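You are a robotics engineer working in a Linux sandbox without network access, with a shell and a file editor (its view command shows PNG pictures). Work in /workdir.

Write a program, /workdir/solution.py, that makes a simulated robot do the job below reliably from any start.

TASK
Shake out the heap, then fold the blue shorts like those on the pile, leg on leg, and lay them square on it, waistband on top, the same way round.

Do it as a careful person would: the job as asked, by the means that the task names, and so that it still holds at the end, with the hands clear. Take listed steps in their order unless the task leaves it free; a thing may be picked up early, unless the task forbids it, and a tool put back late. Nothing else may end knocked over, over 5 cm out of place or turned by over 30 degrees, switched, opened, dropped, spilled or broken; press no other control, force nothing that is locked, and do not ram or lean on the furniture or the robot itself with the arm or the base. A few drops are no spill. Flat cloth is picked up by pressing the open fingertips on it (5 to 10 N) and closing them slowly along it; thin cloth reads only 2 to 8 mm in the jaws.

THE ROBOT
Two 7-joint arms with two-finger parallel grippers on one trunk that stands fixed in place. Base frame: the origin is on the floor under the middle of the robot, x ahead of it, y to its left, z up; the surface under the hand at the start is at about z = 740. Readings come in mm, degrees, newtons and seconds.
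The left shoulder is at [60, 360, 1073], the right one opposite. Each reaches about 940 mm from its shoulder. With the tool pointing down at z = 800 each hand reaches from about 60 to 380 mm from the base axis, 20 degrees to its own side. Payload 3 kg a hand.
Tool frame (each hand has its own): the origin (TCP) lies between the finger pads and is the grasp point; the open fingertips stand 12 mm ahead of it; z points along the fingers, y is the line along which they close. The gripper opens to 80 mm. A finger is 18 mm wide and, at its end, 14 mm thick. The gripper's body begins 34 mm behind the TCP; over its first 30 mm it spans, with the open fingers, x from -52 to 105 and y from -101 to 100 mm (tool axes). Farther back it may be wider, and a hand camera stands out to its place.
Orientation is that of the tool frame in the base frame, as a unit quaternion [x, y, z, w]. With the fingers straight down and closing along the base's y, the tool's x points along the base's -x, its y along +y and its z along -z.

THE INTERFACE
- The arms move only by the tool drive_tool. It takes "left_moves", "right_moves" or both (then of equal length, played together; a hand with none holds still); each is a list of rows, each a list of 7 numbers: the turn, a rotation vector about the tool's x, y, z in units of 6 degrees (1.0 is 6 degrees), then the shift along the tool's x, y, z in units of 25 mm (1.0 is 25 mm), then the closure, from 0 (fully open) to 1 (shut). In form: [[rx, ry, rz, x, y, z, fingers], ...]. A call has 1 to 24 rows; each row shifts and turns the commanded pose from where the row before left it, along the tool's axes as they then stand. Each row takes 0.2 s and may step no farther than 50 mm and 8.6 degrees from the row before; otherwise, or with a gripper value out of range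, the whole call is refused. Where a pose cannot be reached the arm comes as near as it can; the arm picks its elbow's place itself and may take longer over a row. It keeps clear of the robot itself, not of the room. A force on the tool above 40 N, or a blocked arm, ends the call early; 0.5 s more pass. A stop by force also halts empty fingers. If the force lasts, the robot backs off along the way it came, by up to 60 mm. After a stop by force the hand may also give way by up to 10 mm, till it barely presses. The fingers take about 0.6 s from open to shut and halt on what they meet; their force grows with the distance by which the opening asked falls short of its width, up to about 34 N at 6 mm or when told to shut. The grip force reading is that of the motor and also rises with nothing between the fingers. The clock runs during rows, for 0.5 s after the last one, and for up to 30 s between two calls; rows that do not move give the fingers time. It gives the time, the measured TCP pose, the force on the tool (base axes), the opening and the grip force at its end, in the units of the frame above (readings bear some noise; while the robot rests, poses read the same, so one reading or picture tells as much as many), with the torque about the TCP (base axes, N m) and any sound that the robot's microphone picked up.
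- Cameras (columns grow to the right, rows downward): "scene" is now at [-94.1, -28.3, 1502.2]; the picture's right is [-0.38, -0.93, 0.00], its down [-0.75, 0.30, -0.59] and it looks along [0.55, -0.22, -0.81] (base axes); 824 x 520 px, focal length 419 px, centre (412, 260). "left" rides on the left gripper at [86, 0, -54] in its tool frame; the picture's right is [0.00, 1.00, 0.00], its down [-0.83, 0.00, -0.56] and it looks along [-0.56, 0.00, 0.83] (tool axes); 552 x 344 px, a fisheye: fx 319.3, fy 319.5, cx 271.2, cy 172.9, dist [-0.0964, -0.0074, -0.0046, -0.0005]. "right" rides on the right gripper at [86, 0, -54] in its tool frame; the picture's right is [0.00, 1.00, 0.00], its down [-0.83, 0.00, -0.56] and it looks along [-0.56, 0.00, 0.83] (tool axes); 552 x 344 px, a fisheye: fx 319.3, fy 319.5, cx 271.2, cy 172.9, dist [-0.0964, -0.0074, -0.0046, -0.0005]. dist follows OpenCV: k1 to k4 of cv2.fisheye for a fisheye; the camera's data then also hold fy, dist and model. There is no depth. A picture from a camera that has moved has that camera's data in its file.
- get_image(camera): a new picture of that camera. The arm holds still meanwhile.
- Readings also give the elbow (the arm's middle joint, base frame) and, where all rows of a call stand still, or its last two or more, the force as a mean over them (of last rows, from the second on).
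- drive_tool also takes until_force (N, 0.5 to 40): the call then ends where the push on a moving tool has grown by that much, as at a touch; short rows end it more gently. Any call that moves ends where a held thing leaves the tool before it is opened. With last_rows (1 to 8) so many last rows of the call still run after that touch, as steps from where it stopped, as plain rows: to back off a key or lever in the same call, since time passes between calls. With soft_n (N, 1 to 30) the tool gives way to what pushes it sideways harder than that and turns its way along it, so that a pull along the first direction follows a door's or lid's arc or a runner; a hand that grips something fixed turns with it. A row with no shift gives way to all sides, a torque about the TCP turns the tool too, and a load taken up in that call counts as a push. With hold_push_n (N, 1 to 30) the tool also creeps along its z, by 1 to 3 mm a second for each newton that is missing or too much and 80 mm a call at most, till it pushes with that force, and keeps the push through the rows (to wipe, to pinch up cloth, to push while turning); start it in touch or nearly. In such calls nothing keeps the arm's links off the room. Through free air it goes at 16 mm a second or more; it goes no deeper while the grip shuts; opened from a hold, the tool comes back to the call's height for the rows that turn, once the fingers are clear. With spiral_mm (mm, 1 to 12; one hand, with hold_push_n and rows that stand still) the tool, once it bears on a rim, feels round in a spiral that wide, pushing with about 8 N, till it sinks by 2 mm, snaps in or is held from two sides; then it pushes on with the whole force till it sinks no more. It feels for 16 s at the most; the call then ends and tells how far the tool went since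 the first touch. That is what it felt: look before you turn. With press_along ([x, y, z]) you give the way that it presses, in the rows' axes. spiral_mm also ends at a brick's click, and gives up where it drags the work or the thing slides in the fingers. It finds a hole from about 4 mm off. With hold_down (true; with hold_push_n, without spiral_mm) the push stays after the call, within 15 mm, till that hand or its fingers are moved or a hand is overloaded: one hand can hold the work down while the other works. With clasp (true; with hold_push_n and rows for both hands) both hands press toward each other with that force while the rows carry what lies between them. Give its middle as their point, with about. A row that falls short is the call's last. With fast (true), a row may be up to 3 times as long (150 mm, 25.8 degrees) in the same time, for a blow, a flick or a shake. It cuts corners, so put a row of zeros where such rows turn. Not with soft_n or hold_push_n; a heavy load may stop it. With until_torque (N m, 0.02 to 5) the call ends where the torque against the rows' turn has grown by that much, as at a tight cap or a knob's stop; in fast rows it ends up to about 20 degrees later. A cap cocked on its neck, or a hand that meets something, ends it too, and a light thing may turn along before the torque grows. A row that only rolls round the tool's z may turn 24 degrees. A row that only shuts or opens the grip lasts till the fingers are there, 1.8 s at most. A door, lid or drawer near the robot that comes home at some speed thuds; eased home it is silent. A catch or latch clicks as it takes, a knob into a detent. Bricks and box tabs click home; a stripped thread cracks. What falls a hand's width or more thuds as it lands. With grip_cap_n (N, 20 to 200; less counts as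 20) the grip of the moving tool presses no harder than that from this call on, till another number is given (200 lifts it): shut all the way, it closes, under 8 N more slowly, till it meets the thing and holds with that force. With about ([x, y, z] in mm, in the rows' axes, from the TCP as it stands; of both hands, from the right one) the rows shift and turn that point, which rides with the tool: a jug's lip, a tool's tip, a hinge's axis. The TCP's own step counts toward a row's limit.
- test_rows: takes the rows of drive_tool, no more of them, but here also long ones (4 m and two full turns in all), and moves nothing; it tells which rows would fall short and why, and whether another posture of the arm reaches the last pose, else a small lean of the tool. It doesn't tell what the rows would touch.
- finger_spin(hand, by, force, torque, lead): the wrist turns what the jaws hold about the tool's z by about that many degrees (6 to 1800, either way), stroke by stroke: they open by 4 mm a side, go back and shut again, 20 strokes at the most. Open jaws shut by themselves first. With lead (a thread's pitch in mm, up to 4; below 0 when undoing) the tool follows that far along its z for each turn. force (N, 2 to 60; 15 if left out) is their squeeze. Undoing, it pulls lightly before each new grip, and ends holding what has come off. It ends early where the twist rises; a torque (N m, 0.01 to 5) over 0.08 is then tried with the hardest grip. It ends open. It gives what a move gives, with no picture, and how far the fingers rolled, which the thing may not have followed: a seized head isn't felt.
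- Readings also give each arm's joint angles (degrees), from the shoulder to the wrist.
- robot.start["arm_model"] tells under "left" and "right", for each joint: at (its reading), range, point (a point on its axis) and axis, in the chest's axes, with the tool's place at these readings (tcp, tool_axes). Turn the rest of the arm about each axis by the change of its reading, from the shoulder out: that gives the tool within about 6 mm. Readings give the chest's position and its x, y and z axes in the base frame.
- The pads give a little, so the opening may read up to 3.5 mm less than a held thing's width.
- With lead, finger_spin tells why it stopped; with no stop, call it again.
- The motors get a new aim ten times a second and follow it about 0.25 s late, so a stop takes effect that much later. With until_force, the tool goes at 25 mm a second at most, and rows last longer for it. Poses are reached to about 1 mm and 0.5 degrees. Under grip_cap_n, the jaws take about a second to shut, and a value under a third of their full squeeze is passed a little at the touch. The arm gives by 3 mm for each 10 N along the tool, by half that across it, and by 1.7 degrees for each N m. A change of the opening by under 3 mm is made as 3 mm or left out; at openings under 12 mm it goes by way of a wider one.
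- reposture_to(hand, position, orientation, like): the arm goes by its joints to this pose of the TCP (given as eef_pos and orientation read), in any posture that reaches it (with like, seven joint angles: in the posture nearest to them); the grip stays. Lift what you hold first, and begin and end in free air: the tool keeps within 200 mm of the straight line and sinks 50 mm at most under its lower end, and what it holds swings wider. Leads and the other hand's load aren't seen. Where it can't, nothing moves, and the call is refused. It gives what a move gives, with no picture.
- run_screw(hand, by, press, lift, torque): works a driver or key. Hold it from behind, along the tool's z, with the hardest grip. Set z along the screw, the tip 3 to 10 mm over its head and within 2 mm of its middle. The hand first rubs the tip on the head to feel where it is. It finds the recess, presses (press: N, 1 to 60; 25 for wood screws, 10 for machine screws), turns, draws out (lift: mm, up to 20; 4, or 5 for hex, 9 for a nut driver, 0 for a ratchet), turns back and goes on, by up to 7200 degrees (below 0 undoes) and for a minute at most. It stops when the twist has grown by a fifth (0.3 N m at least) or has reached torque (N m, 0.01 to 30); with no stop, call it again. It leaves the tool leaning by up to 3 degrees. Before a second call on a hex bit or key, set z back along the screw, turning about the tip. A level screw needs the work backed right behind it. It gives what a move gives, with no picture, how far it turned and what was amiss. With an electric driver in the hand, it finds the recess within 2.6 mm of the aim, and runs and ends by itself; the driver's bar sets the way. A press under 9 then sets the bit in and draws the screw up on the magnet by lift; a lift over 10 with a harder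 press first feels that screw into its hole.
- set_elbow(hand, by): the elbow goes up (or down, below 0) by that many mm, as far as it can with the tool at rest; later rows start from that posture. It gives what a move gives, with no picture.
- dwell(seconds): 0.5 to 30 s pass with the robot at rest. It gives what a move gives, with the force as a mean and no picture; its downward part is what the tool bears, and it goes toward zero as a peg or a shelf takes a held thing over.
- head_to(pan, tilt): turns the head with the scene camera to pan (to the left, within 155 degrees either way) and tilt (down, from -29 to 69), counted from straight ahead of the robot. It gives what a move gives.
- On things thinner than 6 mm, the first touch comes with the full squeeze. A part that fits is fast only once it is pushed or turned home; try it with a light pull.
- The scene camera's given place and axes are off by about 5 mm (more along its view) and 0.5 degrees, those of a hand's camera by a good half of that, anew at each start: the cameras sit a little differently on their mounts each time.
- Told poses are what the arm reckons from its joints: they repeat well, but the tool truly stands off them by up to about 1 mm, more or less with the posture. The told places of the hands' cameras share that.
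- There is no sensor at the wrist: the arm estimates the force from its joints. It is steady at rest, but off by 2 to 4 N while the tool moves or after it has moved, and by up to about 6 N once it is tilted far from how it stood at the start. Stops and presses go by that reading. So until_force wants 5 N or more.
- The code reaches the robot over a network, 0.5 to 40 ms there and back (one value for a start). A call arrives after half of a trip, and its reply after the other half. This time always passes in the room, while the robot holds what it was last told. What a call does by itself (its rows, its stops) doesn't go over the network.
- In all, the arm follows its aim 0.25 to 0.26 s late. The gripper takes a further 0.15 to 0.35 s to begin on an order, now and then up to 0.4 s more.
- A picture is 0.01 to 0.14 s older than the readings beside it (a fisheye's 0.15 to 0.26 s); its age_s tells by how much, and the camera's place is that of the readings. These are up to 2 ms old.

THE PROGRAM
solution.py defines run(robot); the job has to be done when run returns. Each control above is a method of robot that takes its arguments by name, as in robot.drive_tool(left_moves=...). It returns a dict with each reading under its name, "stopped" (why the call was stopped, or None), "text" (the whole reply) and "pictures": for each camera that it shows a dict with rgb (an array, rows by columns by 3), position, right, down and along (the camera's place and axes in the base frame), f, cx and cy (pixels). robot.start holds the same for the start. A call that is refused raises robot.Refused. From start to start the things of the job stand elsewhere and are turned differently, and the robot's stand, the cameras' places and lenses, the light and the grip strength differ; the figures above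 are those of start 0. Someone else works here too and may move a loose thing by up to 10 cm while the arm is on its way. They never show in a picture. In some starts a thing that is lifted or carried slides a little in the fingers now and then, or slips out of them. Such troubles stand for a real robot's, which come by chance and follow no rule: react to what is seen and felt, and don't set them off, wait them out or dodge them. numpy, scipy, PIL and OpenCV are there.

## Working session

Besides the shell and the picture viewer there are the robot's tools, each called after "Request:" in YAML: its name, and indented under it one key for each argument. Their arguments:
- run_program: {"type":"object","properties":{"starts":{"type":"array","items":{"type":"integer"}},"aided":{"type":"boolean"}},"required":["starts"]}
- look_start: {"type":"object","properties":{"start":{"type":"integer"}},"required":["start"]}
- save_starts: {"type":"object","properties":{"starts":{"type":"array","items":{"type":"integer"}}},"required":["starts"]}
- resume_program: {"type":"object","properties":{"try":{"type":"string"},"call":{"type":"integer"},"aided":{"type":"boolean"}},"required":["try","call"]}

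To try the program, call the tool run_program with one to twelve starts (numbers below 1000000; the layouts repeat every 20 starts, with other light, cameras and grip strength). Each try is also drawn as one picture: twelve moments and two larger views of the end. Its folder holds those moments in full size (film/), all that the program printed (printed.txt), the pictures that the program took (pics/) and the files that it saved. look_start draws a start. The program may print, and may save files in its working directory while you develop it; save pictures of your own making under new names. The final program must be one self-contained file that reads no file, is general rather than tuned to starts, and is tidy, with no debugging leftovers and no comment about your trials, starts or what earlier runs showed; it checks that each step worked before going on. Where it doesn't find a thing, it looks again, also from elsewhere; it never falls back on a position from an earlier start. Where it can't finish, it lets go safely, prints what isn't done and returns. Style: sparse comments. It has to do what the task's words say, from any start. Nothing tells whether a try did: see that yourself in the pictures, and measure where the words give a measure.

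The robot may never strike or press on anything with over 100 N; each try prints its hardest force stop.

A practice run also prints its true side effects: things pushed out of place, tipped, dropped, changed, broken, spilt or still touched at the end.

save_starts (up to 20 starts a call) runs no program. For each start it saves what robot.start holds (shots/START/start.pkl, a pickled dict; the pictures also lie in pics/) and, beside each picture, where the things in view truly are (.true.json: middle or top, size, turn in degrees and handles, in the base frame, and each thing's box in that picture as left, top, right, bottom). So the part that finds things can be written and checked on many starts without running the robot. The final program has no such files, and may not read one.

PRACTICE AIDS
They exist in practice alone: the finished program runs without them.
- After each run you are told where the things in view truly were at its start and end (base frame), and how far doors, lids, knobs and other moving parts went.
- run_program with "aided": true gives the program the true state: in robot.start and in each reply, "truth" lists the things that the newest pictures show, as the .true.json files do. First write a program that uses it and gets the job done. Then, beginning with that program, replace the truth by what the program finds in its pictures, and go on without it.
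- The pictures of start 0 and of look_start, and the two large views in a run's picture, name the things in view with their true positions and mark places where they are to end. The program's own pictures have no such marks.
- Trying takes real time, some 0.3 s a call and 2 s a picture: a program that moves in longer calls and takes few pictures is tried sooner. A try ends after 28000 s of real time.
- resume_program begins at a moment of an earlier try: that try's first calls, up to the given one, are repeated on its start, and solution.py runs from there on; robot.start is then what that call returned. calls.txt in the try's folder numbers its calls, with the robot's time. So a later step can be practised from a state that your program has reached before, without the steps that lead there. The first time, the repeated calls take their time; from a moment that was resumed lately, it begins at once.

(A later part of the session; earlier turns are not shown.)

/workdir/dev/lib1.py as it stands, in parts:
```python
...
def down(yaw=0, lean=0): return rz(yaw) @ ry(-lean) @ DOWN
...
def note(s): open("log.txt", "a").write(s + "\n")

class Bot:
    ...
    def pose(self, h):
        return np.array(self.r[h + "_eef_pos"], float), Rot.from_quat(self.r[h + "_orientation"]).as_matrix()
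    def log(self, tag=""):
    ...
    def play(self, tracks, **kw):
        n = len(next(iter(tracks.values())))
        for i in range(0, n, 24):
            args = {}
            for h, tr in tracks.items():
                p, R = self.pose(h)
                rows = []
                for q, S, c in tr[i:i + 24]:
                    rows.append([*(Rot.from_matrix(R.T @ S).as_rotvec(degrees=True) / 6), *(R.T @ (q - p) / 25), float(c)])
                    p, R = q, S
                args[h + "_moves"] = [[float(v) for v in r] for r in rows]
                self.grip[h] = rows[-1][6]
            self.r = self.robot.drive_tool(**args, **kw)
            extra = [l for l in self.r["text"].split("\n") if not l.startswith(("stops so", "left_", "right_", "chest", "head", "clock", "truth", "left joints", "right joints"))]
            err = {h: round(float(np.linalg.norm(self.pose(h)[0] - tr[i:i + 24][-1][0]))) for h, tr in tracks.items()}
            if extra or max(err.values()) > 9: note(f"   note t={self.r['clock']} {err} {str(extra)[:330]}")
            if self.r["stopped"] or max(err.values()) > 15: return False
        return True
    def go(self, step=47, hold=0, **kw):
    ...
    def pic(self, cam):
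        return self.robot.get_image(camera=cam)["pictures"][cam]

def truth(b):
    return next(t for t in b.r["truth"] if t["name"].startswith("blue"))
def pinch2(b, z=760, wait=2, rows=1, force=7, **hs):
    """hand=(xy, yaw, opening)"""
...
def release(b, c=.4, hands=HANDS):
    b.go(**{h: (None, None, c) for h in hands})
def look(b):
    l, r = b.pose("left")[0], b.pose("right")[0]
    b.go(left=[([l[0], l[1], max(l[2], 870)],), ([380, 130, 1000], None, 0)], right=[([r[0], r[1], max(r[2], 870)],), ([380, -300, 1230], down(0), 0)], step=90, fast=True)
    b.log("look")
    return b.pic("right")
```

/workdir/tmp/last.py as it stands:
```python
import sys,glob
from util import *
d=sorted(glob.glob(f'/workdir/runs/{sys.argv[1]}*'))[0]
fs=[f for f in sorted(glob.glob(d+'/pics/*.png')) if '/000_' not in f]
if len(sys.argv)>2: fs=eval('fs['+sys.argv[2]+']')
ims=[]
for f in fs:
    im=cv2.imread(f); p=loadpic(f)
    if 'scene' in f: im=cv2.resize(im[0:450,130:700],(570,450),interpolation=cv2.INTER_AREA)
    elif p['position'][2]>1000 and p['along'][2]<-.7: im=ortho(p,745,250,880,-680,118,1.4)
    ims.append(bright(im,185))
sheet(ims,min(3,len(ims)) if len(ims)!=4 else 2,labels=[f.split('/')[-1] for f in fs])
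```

View /workdir/tmp/o.png

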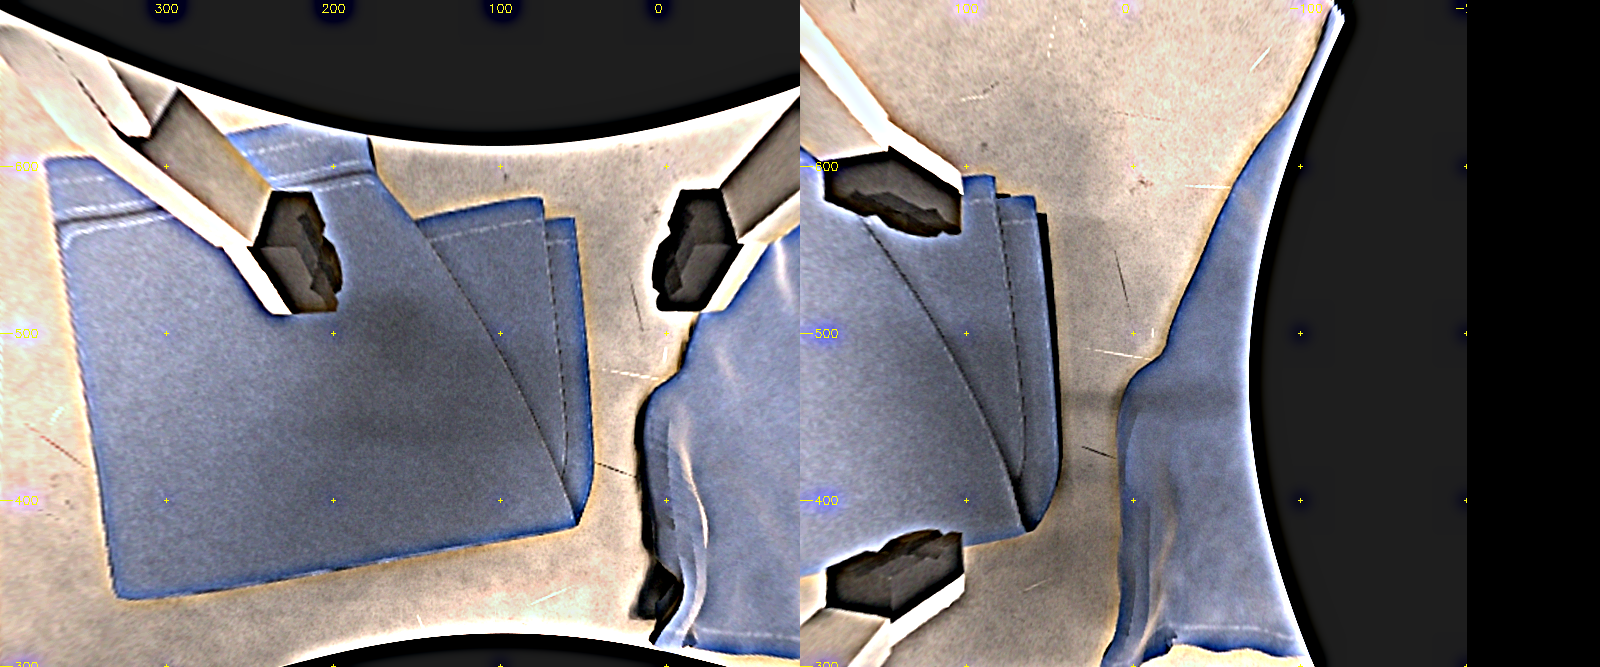

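```bash
cd /workdir; cat > dev/e8.py <<'E'
def run(robot):
    b = Bot(robot)
    c = np.array(truth(b)["own_corners"])[:, :2]
    H, H2 = sorted(c[:2], key=lambda p: -p[1]); L, R = sorted(c[2:], key=lambda p: -p[1])
    b.go(left=([340, 0, 900], down(0)), right=([720, -140, 900], down(0)))
    b.r = robot.set_elbow(hand="right", by=200)
    b.r = robot.set_elbow(hand="left", by=200)
    pinch2(b, left=(H + [22, -12], 0, 60), right=(L + [-22, -8], 0, 60))
    l, r = b.pose("left")[0], b.pose("right")[0]
    y0 = -290
    rl, rr = l[1] - y0 + 5, r[1] - y0 + 10
    def way(c, th, k=1):
        s, co = np.sin(np.radians(th)), np.cos(np.radians(th))
        return ([l[0], c + rl * co, 760 + k * rl * s],), ([r[0], c + rr * co, 760 + k * rr * s],)
    W = [way(-260, 25), way(-90, 35)]
    b.go(step=30, left=[w[0] for w in W], right=[w[1] for w in W])
    b.log("dragged")
    b.pic("scene")
    c = np.array(truth(b)["own_corners"])[:, :2]
    H2 = min(c[:2], key=lambda p: p[1]); R = min(c[2:], key=lambda p: p[1])
    W = [way(-90, 65, .9), way(-90, 100, .75), way(-90, 135, .6), (([*(H2 + [22, 18]), 775],), ([*(R + [-22, 14]), 770],))]
    b.go(step=35, left=[w[0] for w in W], right=[w[1] for w in W])
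    b.log("folded")
    release(b)
    look(b)
E
sed -i 's/(\[380, -300, 1230\], down(0), 0)/([335, -280, 1230], down(0), 0)/; s/(\[380, 130, 1000\], None, 0)/([380, 200, 1000], None, 0)/' dev/lib1.py
cat dev/lib1.py dev/e8.py > solution.py
```

```text
(no output)
```

Request:
resume_program:
  try: "009_start1"
  call: 47
  aided: true

```text
start 1: the program ran to its end; ended at 129 s after 11 calls; force stops 0; side effects: none; picture: runs/010_start1/film.png
truly, at the start (base frame, mm): blue work shorts middle [444.0, -144.0, 773.0], its own corners (two of the hem, then the upper outer ends) [[398.0, -134.0, 741.0], [407.0, -263.0, 741.0], [512.0, -262.0, 745.0], [537.0, -114.0, 742.0]], the middle of its top edge [464.0, -220.0, 741.0], 18% lying open; folded work shorts middle [498.0, 197.0, 764.0], turned -79.0 degrees; folded work shorts middle [491.0, 199.0, 748.0], turned -81.0 degrees
truly, at the end (base frame, mm): blue work shorts middle [514.0, -155.0, 749.0], its own corners (two of the hem, then the upper outer ends) [[299.0, -37.0, 766.0], [288.0, -374.0, 742.0], [729.0, -262.0, 756.0], [752.0, -101.0, 772.0]], the middle of its top edge [736.0, -79.0, 742.0], 55% lying open; folded work shorts middle [498.0, 197.0, 764.0], turned -79.0 degrees; folded work shorts middle [491.0, 199.0, 748.0], turned -81.0 degrees
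```

```bash
cd /workdir/runs; cat 010*/log.txt; tail -12 010*/calls.txt | cut -d' ' -f1,2,4 | cut -c1-13 | tr '\n' ';'; cd ../tmp; python3 last.py 010 -2:
```

```text
   note t=110.4 {'left': 40, 'right': 90} ['left hand out of reach, approached as far as the arm can: row 9 (row 9: the arm would meet the other arm; short by 9.0 mm and 0.0 degrees)']
[pinch] t=118.0 L[343 -4 756] F[-2 0 8] w7.5 e[255 250 1310] R[718 -138 756] F[0 -1 7] w4.5 e[334 -240 1205]  | [321 4 763] [290 -593 742] [725 -479 756] [739 -135 757] 0.87 top 782
[dragged] t=121.5 L[343 150 925] F[0 1 -0] w4.2 e[-5 312 1389] R[718 42 849] F[-1 0 0] w4.5 e[317 -187 1176]  | [324 154 934] [288 -374 742] [729 -262 756] [739 45 849] 0.78 top 953
   note t=124.8 {'left': 315, 'right': 171} ['left hand out of reach, approached as far as the arm can: row 10 (row 10: the arm would meet the other arm; short by 23.0 mm and 0.0 degrees)']
[folded] t=124.8 L[343 -117 978] F[0 2 -0] w4.2 e[170 282 1370] R[718 -117 879] F[0 -1 -0] w4.5 e[300 -249 1264]  | [323 -115 988] [288 -374 742] [729 -262 755] [739 -114 879] 0.5 top 1008
[look] t=129.4 L[380 201 1000] F[-1 2 0] w79.5 e[-47 314 1378] R[336 -280 1230] F[-1 -0 -0] w80.0 e[-97 -459 1341]  | [299 -37 766] [288 -374 742] [729 -262 756] [752 -101 772] 0.55 top 789
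47 106.9 get_;48 110.4 driv;49 112.4 set_;50 113.3 set_;51 115.2 driv;52 118.0 driv;53 121.5 driv;54 121.5 get_;55 124.8 driv;56 126.5 driv;57 129.4 driv;58 129.4 get_;
```

View /workdir/tmp/o.png

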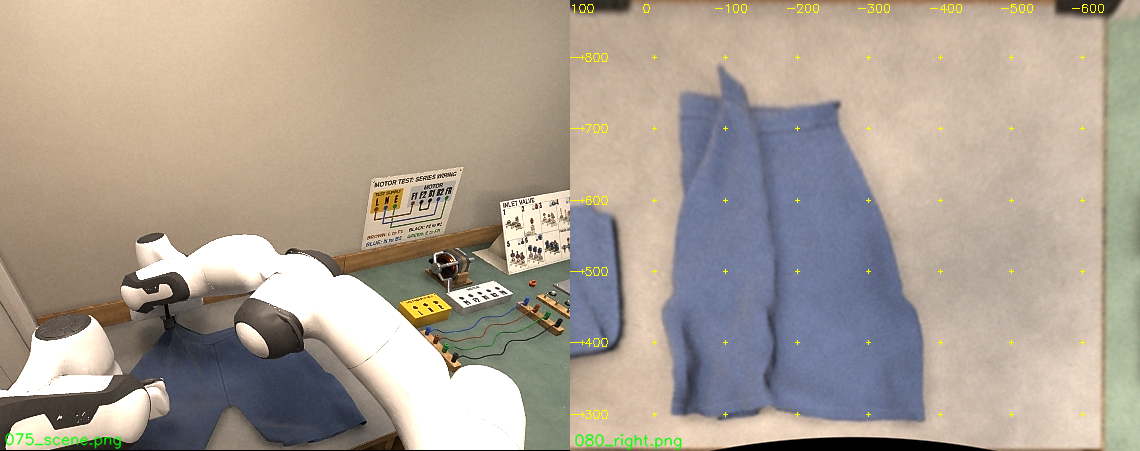

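```bash
cd /workdir; python3 - <<'E'
s=open('dev/lib1.py').read()
s=s.replace('''            self.r = self.robot.drive_tool(**args, **kw)
''','''            if kw.get("test"):
                r = self.robot.test_rows(**args)
                note("   test: " + str({k: v for k, v in r.items() if v})[:420])
                return r
            self.r = self.robot.drive_tool(**args, **kw)
''')
open('dev/lib1.py','w').write(s)
E
cat > dev/e9.py <<'E'
def run(robot):
    b = Bot(robot)
    c = np.array(truth(b)["own_corners"])[:, :2]
    H2 = min(c[:2], key=lambda p: p[1]); R = min(c[2:], key=lambda p: p[1])
    l, r = b.pose("left")[0], b.pose("right")[0]
    le, re = np.array([*(H2 + [22, 18]), 772]), np.array([*(R + [-22, 14]), 768])
    def path(z):
        L = [(np.r_[(l + u * (le - l))[:2], zz], down(0)) for u, zz in ((.25, z + 30), (.5, z), (.8, min(z, 850)), (1, le[2]))]
        R = [(np.r_[(r + u * (re - r))[:2], zz], down(0)) for u, zz in ((.25, 880), (.5, 875), (.8, 825), (1, re[2]))]
        return dict(left=L, right=R, step=35)
    for z in (960, 930, 900, 870, 840):
        note(str(z))
        t = b.go(**path(z), test=True)
    z = 870
    b.go(**path(z))
    b.log("folded")
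    release(b)
    b.go(left=[(le + [0, 0, 50],), ([330, 0, 850],)], right=[(re + [0, 0, 80],), ([650, -350, 950],)])
    look(b)
E
cat dev/lib1.py dev/e9.py > solution.py
```

```text
(no output)
```

Request:
resume_program:
  try: "010_start1"
  call: 54
  aided: true

```text
start 1: the program ran to its end; ended at 133 s after 10 calls; force stops 0; side effects: none; picture: runs/011_start1/film.png
truly, at the start (base frame, mm): blue work shorts middle [444.0, -144.0, 773.0], its own corners (two of the hem, then the upper outer ends) [[398.0, -134.0, 741.0], [407.0, -263.0, 741.0], [512.0, -262.0, 745.0], [537.0, -114.0, 742.0]], the middle of its top edge [464.0, -220.0, 741.0], 18% lying open; folded work shorts middle [498.0, 197.0, 764.0], turned -79.0 degrees; folded work shorts middle [491.0, 199.0, 748.0], turned -81.0 degrees
truly, at the end (base frame, mm): blue work shorts middle [503.0, -224.0, 749.0], its own corners (two of the hem, then the upper outer ends) [[276.0, -322.0, 749.0], [286.0, -388.0, 742.0], [735.0, -268.0, 746.0], [725.0, -266.0, 773.0]], the middle of its top edge [731.0, -102.0, 762.0], 46% lying open; folded work shorts middle [498.0, 197.0, 764.0], turned -79.0 degrees; folded work shorts middle [491.0, 199.0, 748.0], turned -81.0 degrees
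```

```bash
cd /workdir/runs; cat 011*/log.txt; tail -8 011*/calls.txt | cut -d' ' -f1,2,4 | cut -c1-13 | tr '\n' ';'; cd ../tmp; python3 last.py 011 -1:
```

```text
960
   test: {'text': 'every row is in reach', 'truth': [{'name': 'blue work shorts', 'centre': [513.0, -79.0, 776.0], 'corners': [[324.0, 157.0, 948.0], [289.0, -381.0, 754.0], [729.0, -262.0, 756.0], [739.0, 46.0, 840.0]], 'top_z': 953.0, 'own_corners': [[324.0, 154.0, 934.0], [288.0, -374.0, 742.0], [729.0, -262.0, 756.0], [739.0, 45.0, 849.0]], 'lies_open': 0.78, 'neck': [733.0, -76.0, 742.0]}, {'name': 'folded work shorts', 
930
   test: {'text': 'every row is in reach', 'truth': [{'name': 'blue work shorts', 'centre': [513.0, -79.0, 776.0], 'corners': [[324.0, 157.0, 948.0], [289.0, -381.0, 754.0], [729.0, -262.0, 756.0], [739.0, 46.0, 840.0]], 'top_z': 953.0, 'own_corners': [[324.0, 154.0, 934.0], [288.0, -374.0, 742.0], [729.0, -262.0, 756.0], [739.0, 45.0, 849.0]], 'lies_open': 0.78, 'neck': [733.0, -76.0, 742.0]}, {'name': 'folded work shorts', 
900
   test: {'text': 'every row is in reach', 'truth': [{'name': 'blue work shorts', 'centre': [513.0, -79.0, 776.0], 'corners': [[324.0, 157.0, 948.0], [289.0, -381.0, 754.0], [729.0, -262.0, 756.0], [739.0, 46.0, 840.0]], 'top_z': 953.0, 'own_corners': [[324.0, 154.0, 934.0], [288.0, -374.0, 742.0], [729.0, -262.0, 756.0], [739.0, 45.0, 849.0]], 'lies_open': 0.78, 'neck': [733.0, -76.0, 742.0]}, {'name': 'folded work shorts', 
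870
   test: {'text': 'every row is in reach', 'truth': [{'name': 'blue work shorts', 'centre': [513.0, -79.0, 776.0], 'corners': [[324.0, 157.0, 948.0], [289.0, -381.0, 754.0], [729.0, -262.0, 756.0], [739.0, 46.0, 840.0]], 'top_z': 953.0, 'own_corners': [[324.0, 154.0, 934.0], [288.0, -374.0, 742.0], [729.0, -262.0, 756.0], [739.0, 45.0, 849.0]], 'lies_open': 0.78, 'neck': [733.0, -76.0, 742.0]}, {'name': 'folded work shorts', 
840
   test: {'text': 'every row is in reach', 'truth': [{'name': 'blue work shorts', 'centre': [513.0, -79.0, 776.0], 'corners': [[324.0, 157.0, 948.0], [289.0, -381.0, 754.0], [729.0, -262.0, 756.0], [739.0, 46.0, 840.0]], 'top_z': 953.0, 'own_corners': [[324.0, 154.0, 934.0], [288.0, -374.0, 742.0], [729.0, -262.0, 756.0], [739.0, 45.0, 849.0]], 'lies_open': 0.78, 'neck': [733.0, -76.0, 742.0]}, {'name': 'folded work shorts', 
[folded] t=125.9 L[310 -356 772] F[0 2 -1] w4.5 e[227 86 1131] R[707 -247 769] F[0 2 1] w4.5 e[330 -283 1240]  | [290 -354 781] [285 -384 742] [736 -269 745] [728 -244 768] 0.45 top 803
[look] t=133.4 L[382 200 1000] F[-1 2 1] w79.8 e[-47 308 1377] R[335 -279 1230] F[-1 -0 1] w80.0 e[-109 -429 1344]  | [276 -322 749] [286 -388 742] [735 -268 746] [725 -266 773] 0.46 top 782
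57 121.7 test;58 121.7 test;59 121.8 test;60 125.9 driv;61 128.2 driv;62 130.9 driv;63 133.4 driv;64 133.5 get_;
```

View /workdir/tmp/o.png

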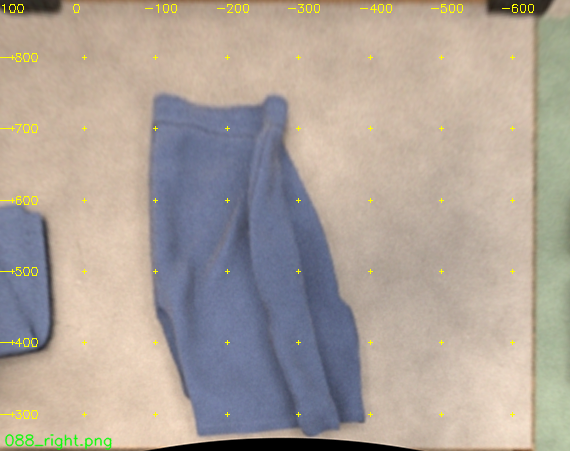

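```bash
cd /workdir; ls; ls dev tmp runs; cat dev/lib1.py
```

```text
dev
pics
runs
shots
solution.py
start0
tmp
dev:
e1.py
e2.py
e3.py
e4.py
e5.py
e6.py
e7.py
e8.py
e9.py
lib0.py
lib1.py

runs:
002_start5
003_start0
004_start0
004_start1
004_start4
004_start7
005_start1
006_start1
007_start1
008_start1
009_start1
010_start1
011_start1

tmp:
all.png
kin.py
last.py
o.png
o2.png
util.py
import time
import numpy as np
import cv2
from scipy.spatial.transform import Rotation as Rot

DOWN = np.array([[-1., 0, 0], [0, 1, 0], [0, 0, -1]])
HANDS = ("left", "right")
SHOULDER = {"left": np.array([60., 360, 1073]), "right": np.array([60., -360, 1073])}
REACH, NEAREST = 702, 255

def rz(a): return Rot.from_euler("z", a, degrees=True).as_matrix()
def ry(a): return Rot.from_euler("y", a, degrees=True).as_matrix()
def down(yaw=0, lean=0): return rz(yaw) @ ry(-lean) @ DOWN
def unit(v):
    v = np.array(v, float); return v / np.linalg.norm(v)
def heading(v): return float(np.degrees(np.arctan2(v[1], v[0])))
def angle(R, S): return np.degrees(np.arccos(np.clip((np.trace(R.T @ S) - 1) / 2, -1, 1)))
def wrist_range(h, p, R):
    d = p - 207 * R[:, 2] - SHOULDER[h]
    a = d @ R[:, 2]
    return np.hypot(a, np.sqrt(max(d @ d - a * a, 0)) - 88)
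def within_reach(h, p, R):
    d = wrist_range(h, p, R)
    if NEAREST <= d <= REACH: return R
    axis = unit(np.cross([0, 0, -1], p - SHOULDER[h])) * (1 if d > REACH else -1)
    lo, hi = 0., np.radians(80 if d > REACH else 35)
    for _ in range(10):
        m = (lo + hi) / 2
        e = wrist_range(h, p, Rot.from_rotvec(axis * m).as_matrix() @ R)
        if (e > REACH if d > REACH else e < NEAREST): lo = m
        else: hi = m
    return Rot.from_rotvec(axis * hi).as_matrix() @ R
def upright(h, p, yaw):
    for lean in range(0, 21, 2):
        for s in (1, -1):
            if NEAREST <= wrist_range(h, np.array(p, float), down(yaw, s * lean)) <= REACH: return down(yaw, s * lean)
    print("out of reach", h, p)
    return down(yaw, 20)
def note(s): open("log.txt", "a").write(s + "\n")

class Bot:
    def __init__(self, robot):
        self.robot = robot
        self.r = robot.start
        self.grip = {h: float(np.clip(1 - self.r[h + "_width"] / 80, 0, 1)) for h in HANDS}
        for h in HANDS:
            if self.grip[h] > .75: self.grip[h] = 1.
            if self.grip[h] < .03: self.grip[h] = 0.
        self.t0 = time.time()
    def pose(self, h):
        return np.array(self.r[h + "_eef_pos"], float), Rot.from_quat(self.r[h + "_orientation"]).as_matrix()
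    def log(self, tag=""):
        r = self.r
        f = lambda v: "[" + " ".join(f"{x:.0f}" for x in v) + "]"
        s = f"[{tag}] t={r['clock']:.1f}"
        for h in HANDS:
            s += f" {h[0].upper()}{f(r[h + '_eef_pos'])} F{f(r[h + '_ft_force'])} w{r[h + '_width']:.1f} e{f(r[h + '_elbow'])}"
        for t in r.get("truth", []) or []:
            if t.get("name", "").startswith("blue"): s += "  | " + " ".join(f(c) for c in t["own_corners"]) + f" {t['lies_open']} top {t['top_z']:.0f}"
        note(s)
    def play(self, tracks, **kw):
        n = len(next(iter(tracks.values())))
        for i in range(0, n, 24):
            args = {}
            for h, tr in tracks.items():
                p, R = self.pose(h)
                rows = []
                for q, S, c in tr[i:i + 24]:
                    rows.append([*(Rot.from_matrix(R.T @ S).as_rotvec(degrees=True) / 6), *(R.T @ (q - p) / 25), float(c)])
                    p, R = q, S
                args[h + "_moves"] = [[float(v) for v in r] for r in rows]
                self.grip[h] = rows[-1][6]
            if kw.get("test"):
                r = self.robot.test_rows(**args)
                note("   test: " + str({k: v for k, v in r.items() if v})[:420])
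                return r
            self.r = self.robot.drive_tool(**args, **kw)
            extra = [l for l in self.r["text"].split("\n") if not l.startswith(("stops so", "left_", "right_", "chest", "head", "clock", "truth", "left joints", "right joints"))]
            err = {h: round(float(np.linalg.norm(self.pose(h)[0] - tr[i:i + 24][-1][0]))) for h, tr in tracks.items()}
            if extra or max(err.values()) > 9: note(f"   note t={self.r['clock']} {err} {str(extra)[:330]}")
            if self.r["stopped"] or max(err.values()) > 15: return False
        return True
    def go(self, step=47, hold=0, **kw):
        ways = {h: kw.pop(h) for h in HANDS if h in kw}
        ways = {h: (w if isinstance(w, list) else [w]) for h, w in ways.items()}
        turn = 24 if kw.get("fast") else 8
        cur = {h: (*self.pose(h), self.grip[h]) for h in ways}
        last = dict(cur)
        tracks = {h: [] for h in ways}
        for k in range(max(len(w) for w in ways.values())):
            nxt = {}
            for h, w in ways.items():
                t = tuple(w[min(k, len(w) - 1)]) + (None, None)
                nxt[h] = (cur[h][0] if t[0] is None else np.array(t[0], float), cur[h][1] if t[1] is None else t[1], cur[h][2] if t[2] is None else t[2])
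            def at(h, u):
                (p, R, c), (q, S, d) = cur[h], nxt[h]
                P = p + u * (q - p)
                Q = R @ Rot.from_rotvec(u * Rot.from_matrix(R.T @ S).as_rotvec()).as_matrix()
                return P, within_reach(h, P, Q), c + u * (d - c)
            n = max(1, *(int(np.ceil(max(np.linalg.norm(nxt[h][0] - cur[h][0]) / step, angle(cur[h][1], nxt[h][1]) / turn))) for h in ways))
            todo, u0 = list(np.arange(n, 0, -1) / n), 0.
            while todo:
                row = {h: at(h, todo[-1]) for h in ways}
                if todo[-1] - u0 > 1e-3 and any(angle(last[h][1], row[h][1]) > turn + .3 for h in ways):
                    todo.append((u0 + todo[-1]) / 2)
                    continue
                u0, last = todo.pop(), row
                for h in ways: tracks[h].append(row[h])
            cur = nxt
        for h in ways: tracks[h] += [tracks[h][-1]] * hold
        return self.play(tracks, **kw)
    def pic(self, cam):
        return self.robot.get_image(camera=cam)["pictures"][cam]

def truth(b):
    return next(t for t in b.r["truth"] if t["name"].startswith("blue"))
def pinch2(b, z=760, wait=2, rows=1, force=7, **hs):
    """hand=(xy, yaw, opening)"""
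    b.go(**{h: [([*xy, z + 70], upright(h, [*xy, 752], yaw), 1 - w / 80), ([*xy, z + 12],), ([*xy, z],)] for h, (xy, yaw, w) in hs.items()})
    tr = {}
    for h, (xy, R, w) in hs.items():
        p, R = b.pose(h); c = 1 - w / 80
        tr[h] = [(p, R, c)] * wait + [(p, R, c + (1 - c) * (i + 1) / rows) for i in range(rows)]
    b.play(tr, hold_push_n=force)
    b.log("pinch")
def pair(b, ways, w, **kw):
    L, R = [], []
    for x, y, z, a in ways:
        e = rz(a) @ [0, w / 2, 0]; c = np.array([x, y, z])
        L.append((c + e, down(a - 90)))
        R.append((c - e, down(a + 90)))
    return b.go(left=L, right=R, **kw)
def width(b): return np.linalg.norm(b.pose("left")[0] - b.pose("right")[0])
def release(b, c=.4, hands=HANDS):
    b.go(**{h: (None, None, c) for h in hands})
def look(b):
    l, r = b.pose("left")[0], b.pose("right")[0]
    b.go(left=[([l[0], l[1], max(l[2], 870)],), ([380, 200, 1000], None, 0)], right=[([r[0], r[1], max(r[2], 870)],), ([335, -280, 1230], down(0), 0)], step=90, fast=True)
    b.log("look")
    return b.pic("right")
```

```bash
cd /workdir; cat dev/lib0.py; echo ------; cat dev/e2.py; echo -----; cat dev/e9.py
```

```text
import time
import numpy as np
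import cv2
from scipy.spatial.transform import Rotation as Rot, Slerp

DOWN = np.array([[-1., 0, 0], [0, 1, 0], [0, 0, -1]])
HANDS = ("left", "right")

def rz(a): return Rot.from_euler("z", a, degrees=True).as_matrix()
def ry(a): return Rot.from_euler("y", a, degrees=True).as_matrix()
def rx(a): return Rot.from_euler("x", a, degrees=True).as_matrix()
def down(yaw=0): return rz(yaw) @ DOWN

class Bot:
    def __init__(self, robot):
        self.robot = robot
        self.r = robot.start
        self.grip = {h: float(np.clip(1 - self.r[h + "_width"] / 80, 0, 1)) for h in HANDS}
        for h in HANDS:
            if self.grip[h] > .7: self.grip[h] = 1.
            if self.grip[h] < .03: self.grip[h] = 0.
        self.t0 = time.time()
    def pose(self, h):
        return np.array(self.r[h + "_eef_pos"], float), Rot.from_quat(self.r[h + "_orientation"]).as_matrix()
    def log(self, tag="", r=None):
        r = r or self.r
        f = lambda v: "[" + " ".join(f"{x:.0f}" for x in v) + "]"
        s = f"[{tag}] t={r['clock']:.1f} real={time.time()-self.t0:.0f}"
        for h in HANDS:
            s += f" {h[0].upper()}{f(r[h + '_eef_pos'])} F{f(r[h + '_ft_force'])} w{r[h + '_width']:.1f} g{r[h + '_grip_force']:.0f}"
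        if r["stopped"]: s += " STOP " + r["stopped"][:110]
        for t in r.get("truth", []) or []:
            if t.get("name", "").startswith("blue"): s += "\n      " + " ".join(f(c) for c in t["own_corners"]) + " neck" + f(t["neck"]) + f" open {t['lies_open']}"
        open("log.txt", "a").write(s + "\n")
    def play(self, tracks, **kw):
        """tracks: hand -> list of (p, R, closure), one for each row"""
        n = len(next(iter(tracks.values())))
        for i in range(0, n, 24):
            args = {}
            for h, tr in tracks.items():
                p, R = self.pose(h)
                rows = []
                for q, S, c in tr[i:i + 24]:
                    rows.append([*(Rot.from_matrix(R.T @ S).as_rotvec(degrees=True) / 6), *(R.T @ (q - p) / 25), float(c)])
                    p, R = q, S
                args[h + "_moves"] = [[float(v) for v in r] for r in rows]
                self.grip[h] = rows[-1][6]
            self.r = self.robot.drive_tool(**args, **kw)
            extra = [l for l in self.r["text"].split("\n") if not l.startswith(("left", "right", "chest", "head", "clock", "truth"))]
            err = {h: round(float(np.linalg.norm(self.pose(h)[0] - tr[i:i + 24][-1][0]))) for h, tr in tracks.items()}
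            if extra or max(err.values()) > 6: open("log.txt", "a").write(f"   note t={self.r['clock']} {err} {str(extra)[:400]}\n")
            if self.r["stopped"]: break
        return self.r
    def go(self, step=40, turn=7.5, hold=0, **kw):
        """hand=[(p, R, c), ...] waypoints; None keeps"""
        ways = {h: kw.pop(h) for h in HANDS if h in kw}
        ways = {h: (w if isinstance(w, list) else [w]) for h, w in ways.items()}
        cur = {h: (*self.pose(h), self.grip[h]) for h in ways}
        tracks = {h: [] for h in ways}
        for k in range(max(len(w) for w in ways.values())):
            nxt, n = {}, 1
            for h, w in ways.items():
                t = tuple(w[min(k, len(w) - 1)]) + (None, None)
                nxt[h] = (cur[h][0] if t[0] is None else np.array(t[0], float), cur[h][1] if t[1] is None else t[1], cur[h][2] if t[2] is None else t[2])
                a = np.degrees(Rot.from_matrix(cur[h][1].T @ nxt[h][1]).magnitude())
                n = max(n, int(np.ceil(np.linalg.norm(nxt[h][0] - cur[h][0]) / step)), int(np.ceil(a / turn)))
            for h in ways:
                rv = Rot.from_matrix(cur[h][1].T @ nxt[h][1]).as_rotvec()
                for i in range(1, n + 1):
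                    u = i / n
                    tracks[h].append((cur[h][0] + u * (nxt[h][0] - cur[h][0]), cur[h][1] @ Rot.from_rotvec(u * rv).as_matrix(), cur[h][2] + u * (nxt[h][2] - cur[h][2])))
            cur = nxt
        for h in ways: tracks[h] += [tracks[h][-1]] * hold
        return self.play(tracks, **kw)
    def jaws(self, n, hands, c, **kw):
        tr = {}
        for h in hands:
            p, R = self.pose(h)
            tr[h] = [(p, R, self.grip[h] + (c - self.grip[h]) * (i + 1) / n) for i in range(n)] + [(p, R, c)] * 2
        return self.play(tr, **kw)
    def pic(self, cam):
        r = self.robot.get_image(camera=cam)
        self.last_truth = r.get("truth")
        return r["pictures"][cam]

def project(p, P):
    d = np.asarray(P, float) - p["position"]
    x, y, z = d @ p["right"], d @ p["down"], d @ p["along"]
    if p.get("model") == "fisheye":
        r = np.hypot(x, y) + 1e-9; t = np.arctan2(r, z); k = p["dist"]
        td = np.where(t > 1.2, 10, t * (1 + k[0] * t**2 + k[1] * t**4 + k[2] * t**6 + k[3] * t**8))
        return np.stack([p["cx"] + p["f"] * td * x / r, p["cy"] + p["fy"] * td * y / r], -1)
    return np.stack([p["cx"] + p["f"] * x / z, p["cy"] + p["f"] * y / z], -1)

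X0, X1, Y0, Y1, S = 200, 900, -680, 460, 2.0
GX, GY = np.meshgrid(np.arange(X1, X0, -S), np.arange(Y1, Y0, -S), indexing="ij")
def ortho(p, z=743):
    uv = project(p, np.stack([GX, GY, np.full_like(GX, z)], -1)).astype(np.float32)
    return cv2.remap(np.ascontiguousarray(p["rgb"]), uv[..., 0], uv[..., 1], cv2.INTER_LINEAR)
def blue(im):
    f = np.log(cv2.GaussianBlur(im.astype(np.float32), (0, 0), 1.0) + 4)
    c = np.stack([f[..., 2] - f[..., 0], f[..., 2] - f[..., 1]], -1)
    ok = (im.min(-1) > 40) & (GX > 270) & (GX < 870) & (GY > -620) & (GY < 420)
    ref = np.median(c[ok & (c[..., 0] <= np.percentile(c[ok][:, 0], 60))], 0)
    c -= ref
    m = (c[..., 0] > .22) & (c[..., 1] > .13) & (im.max(-1) > 12)
    return cv2.morphologyEx(m.astype(np.uint8), cv2.MORPH_OPEN, np.ones((3, 3), np.uint8))
def blob_near(m, xy):
    n, lab, st, _ = cv2.connectedComponentsWithStats(m)
    best = min((i for i in range(1, n) if st[i, 4] > 800), key=lambda i: np.hypot(GX[lab == i] - xy[0], GY[lab == i] - xy[1]).min())
    return lab == best

def truth(b):
    return next(t for t in b.r["truth"] if t["name"].startswith("blue"))
def unit(v):
    v = np.array(v, float); return v / np.linalg.norm(v)
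SH = {"left": np.array([60., 360]), "right": np.array([60., -360])}
def tilt(h, xy, a, yaw):
    d = np.array(xy[:2]) - SH[h]; t = np.degrees(np.arctan2(d[1], d[0]))
    return rz(t) @ ry(-a) @ rz(-t) @ down(yaw)
def pinch2(b, z=760, wait=2, rows=1, force=7, **hs):
    """hand=(xy, R, opening)"""
    b.go(step=49, turn=8.4, **{h: [([*xy, z + 70], R, 1 - w / 80), ([*xy, z], R)] for h, (xy, R, w) in hs.items()})
    b.log("hover")
    tr = {}
    for h, (xy, R, w) in hs.items():
        p, R = b.pose(h); c = 1 - w / 80
        tr[h] = [(p, R, c)] * wait + [(p, R, c + (1 - c) * (i + 1) / rows) for i in range(rows)]
    b.play(tr, hold_push_n=force)
    b.log("pinch")

def pair(b, ways, w, Rl=None, Rr=None, **kw):
    """ways: (x, y, z, yaw) of the middle"""
    L, R = [], []
    for x, y, z, a in ways:
        e = rz(a) @ [0, w / 2, 0]; c = np.array([x, y, z])
        reach = np.linalg.norm((c + e)[:2] - SH["left"])
        L.append((c + e, tilt("left", c + e, np.clip((reach - 680) / 5, 0, 35), a - 90)))
        R.append((c - e, down(a + 90)))
    return b.go(left=L, right=R, **kw)
def width(b): return np.linalg.norm(b.pose("left")[0] - b.pose("right")[0])
------
def pinch(b, h, xy, yaw, z=765, rows=2):
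    R = down(yaw)
    b.go(step=49, turn=8.4, **{h: [([*xy, z + 70], R, 0), ([*xy, z], R, 0)]})
    b.log("hover")
    p, R = b.pose(h)
    b.play({h: [(p, R, 0)] * 6 + [(p, R, (i + 1) / rows) for i in range(rows)]}, hold_push_n=7)
    b.log("pinch")

def tip(b, h, near, d):
    pic = b.pic(h)
    m = blob_near(blue(ortho(pic)), near)
    P = np.stack([GX[m], GY[m]], -1)
    P = P[np.linalg.norm(P - near, axis=1) < 200]
    s = P @ d
    t = P[s > s.max() - 3].mean(0)
    c = P[np.linalg.norm(P - t, axis=1) < 45].mean(0)
    print("tip", t, c)
    return c

def lowest(b, p):
    pic = b.pic("scene")
    ys, zs = np.meshgrid(np.arange(p[1] + 250, p[1] - 250, -2.), np.arange(p[2], 740, -2.))
    uv = project(pic, np.stack([np.full_like(ys, p[0]), ys, zs], -1)).astype(np.float32)
    im = cv2.remap(np.ascontiguousarray(pic["rgb"]), uv[..., 0], uv[..., 1], cv2.INTER_LINEAR)
    f = np.log(cv2.GaussianBlur(im.astype(np.float32), (0, 0), 1.0) + 4)
    c = np.stack([f[..., 2] - f[..., 0], f[..., 2] - f[..., 1]], -1) - b.ref
    m = ((c[..., 0] > .22) & (c[..., 1] > .13) & (im.max(-1) > 12)).astype(np.uint8)
    m = cv2.morphologyEx(m, cv2.MORPH_OPEN, np.ones((5, 5), np.uint8))
    n, lab, st, _ = cv2.connectedComponentsWithStats(m)
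    i = 1 + np.argmax([(lab[:200, 90:160] == i).sum() for i in range(1, n)])
    z = zs[lab == i].min()
    print("length", p[2] - z)
    return p[2] - z

def run(robot):
    b = Bot(robot)
    im = ortho(robot.start["pictures"]["scene"], 770)
    f = np.log(im[(GX > 680) & (GX < 750) & (GY < -100) & (GY > -400)].astype(float) + 4)
    b.ref = np.median(f[:, 2:] - f[:, :2], 0)
    m = blob_near(blue(im), [450, -200])
    c = [GX[m].mean(), GY[m].mean()]
    b.go(step=49, left=([400, 250, 1050], down(0)), right=([*c, 900], down(0)))
    b.go(step=49, right=([*c, 795],))
    p, R = b.pose("right")
    b.play({"right": [(p, R, 0)] * 6 + [(p, R, 1)]}, hold_push_n=7)
    b.log("pinch")
    robot.head_to(pan=-20, tilt=33)
    b.go(step=100, fast=True, right=[([*c, 1000],), ([500, -250, 1430],)], hold=4)
    b.log("up")
    L = lowest(b, b.pose("right")[0])
    # trail to the right, the left hand takes the tip
    b.go(step=49, right=[([500, -120, 750 + L],), ([500, -250, 750 + L - 130],), ([500, -500, 750 + L * .45],)],
         left=([400, -60, 1000], down(-30)))
    b.log("trail")
    c = tip(b, "left", [500, -170], np.array([0, 1.]))
    b.pic("scene")
    pinch(b, "left", c, -70)
    b.go(step=49, left=[([*c, 900],), ([500, -150, 1200],)], right=[(None,), ([500, -520, 1000],)])
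    b.go(right=(None, None, 0))
    b.go(step=100, fast=True, left=([480, -20, 1480], rz(-45) @ ry(-45) @ DOWN), right=([400, -480, 1000], down(20)), hold=8)
    b.log("up2")
    L = lowest(b, b.pose("left")[0])
    b.go(step=49, left=[([520, -260, 750 + L], rz(-50) @ ry(-50) @ DOWN), ([520, -150, 750 + L - 130],), ([520, 50, 750 + L * .65], down(-50))])
    b.log("trail2")
    b.go(step=49, right=([420, -300, 1000], down(20)))
    c = tip(b, "right", [520, -220], np.array([0, -1.]))
    b.pic("scene")
    pinch(b, "right", c, 70)
    b.go(step=49, left=([550, 120, 1300], down(-90)), right=([550, -400, 1300], down(90)))
    b.log("up3")
    b.pic("scene")
    b.go(step=10, left=([550, 220, 1300],), right=([550, -500, 1300],), until_force=6)
    b.log("stretch")
    b.pic("scene")
-----
def run(robot):
    b = Bot(robot)
    c = np.array(truth(b)["own_corners"])[:, :2]
    H2 = min(c[:2], key=lambda p: p[1]); R = min(c[2:], key=lambda p: p[1])
    l, r = b.pose("left")[0], b.pose("right")[0]
    le, re = np.array([*(H2 + [22, 18]), 772]), np.array([*(R + [-22, 14]), 768])
    def path(z):
        L = [(np.r_[(l + u * (le - l))[:2], zz], down(0)) for u, zz in ((.25, z + 30), (.5, z), (.8, min(z, 850)), (1, le[2]))]
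        R = [(np.r_[(r + u * (re - r))[:2], zz], down(0)) for u, zz in ((.25, 880), (.5, 875), (.8, 825), (1, re[2]))]
        return dict(left=L, right=R, step=35)
    for z in (960, 930, 900, 870, 840):
        note(str(z))
        t = b.go(**path(z), test=True)
    z = 870
    b.go(**path(z))
    b.log("folded")
    release(b)
    b.go(left=[(le + [0, 0, 50],), ([330, 0, 850],)], right=[(re + [0, 0, 80],), ([650, -350, 950],)])
    look(b)
```

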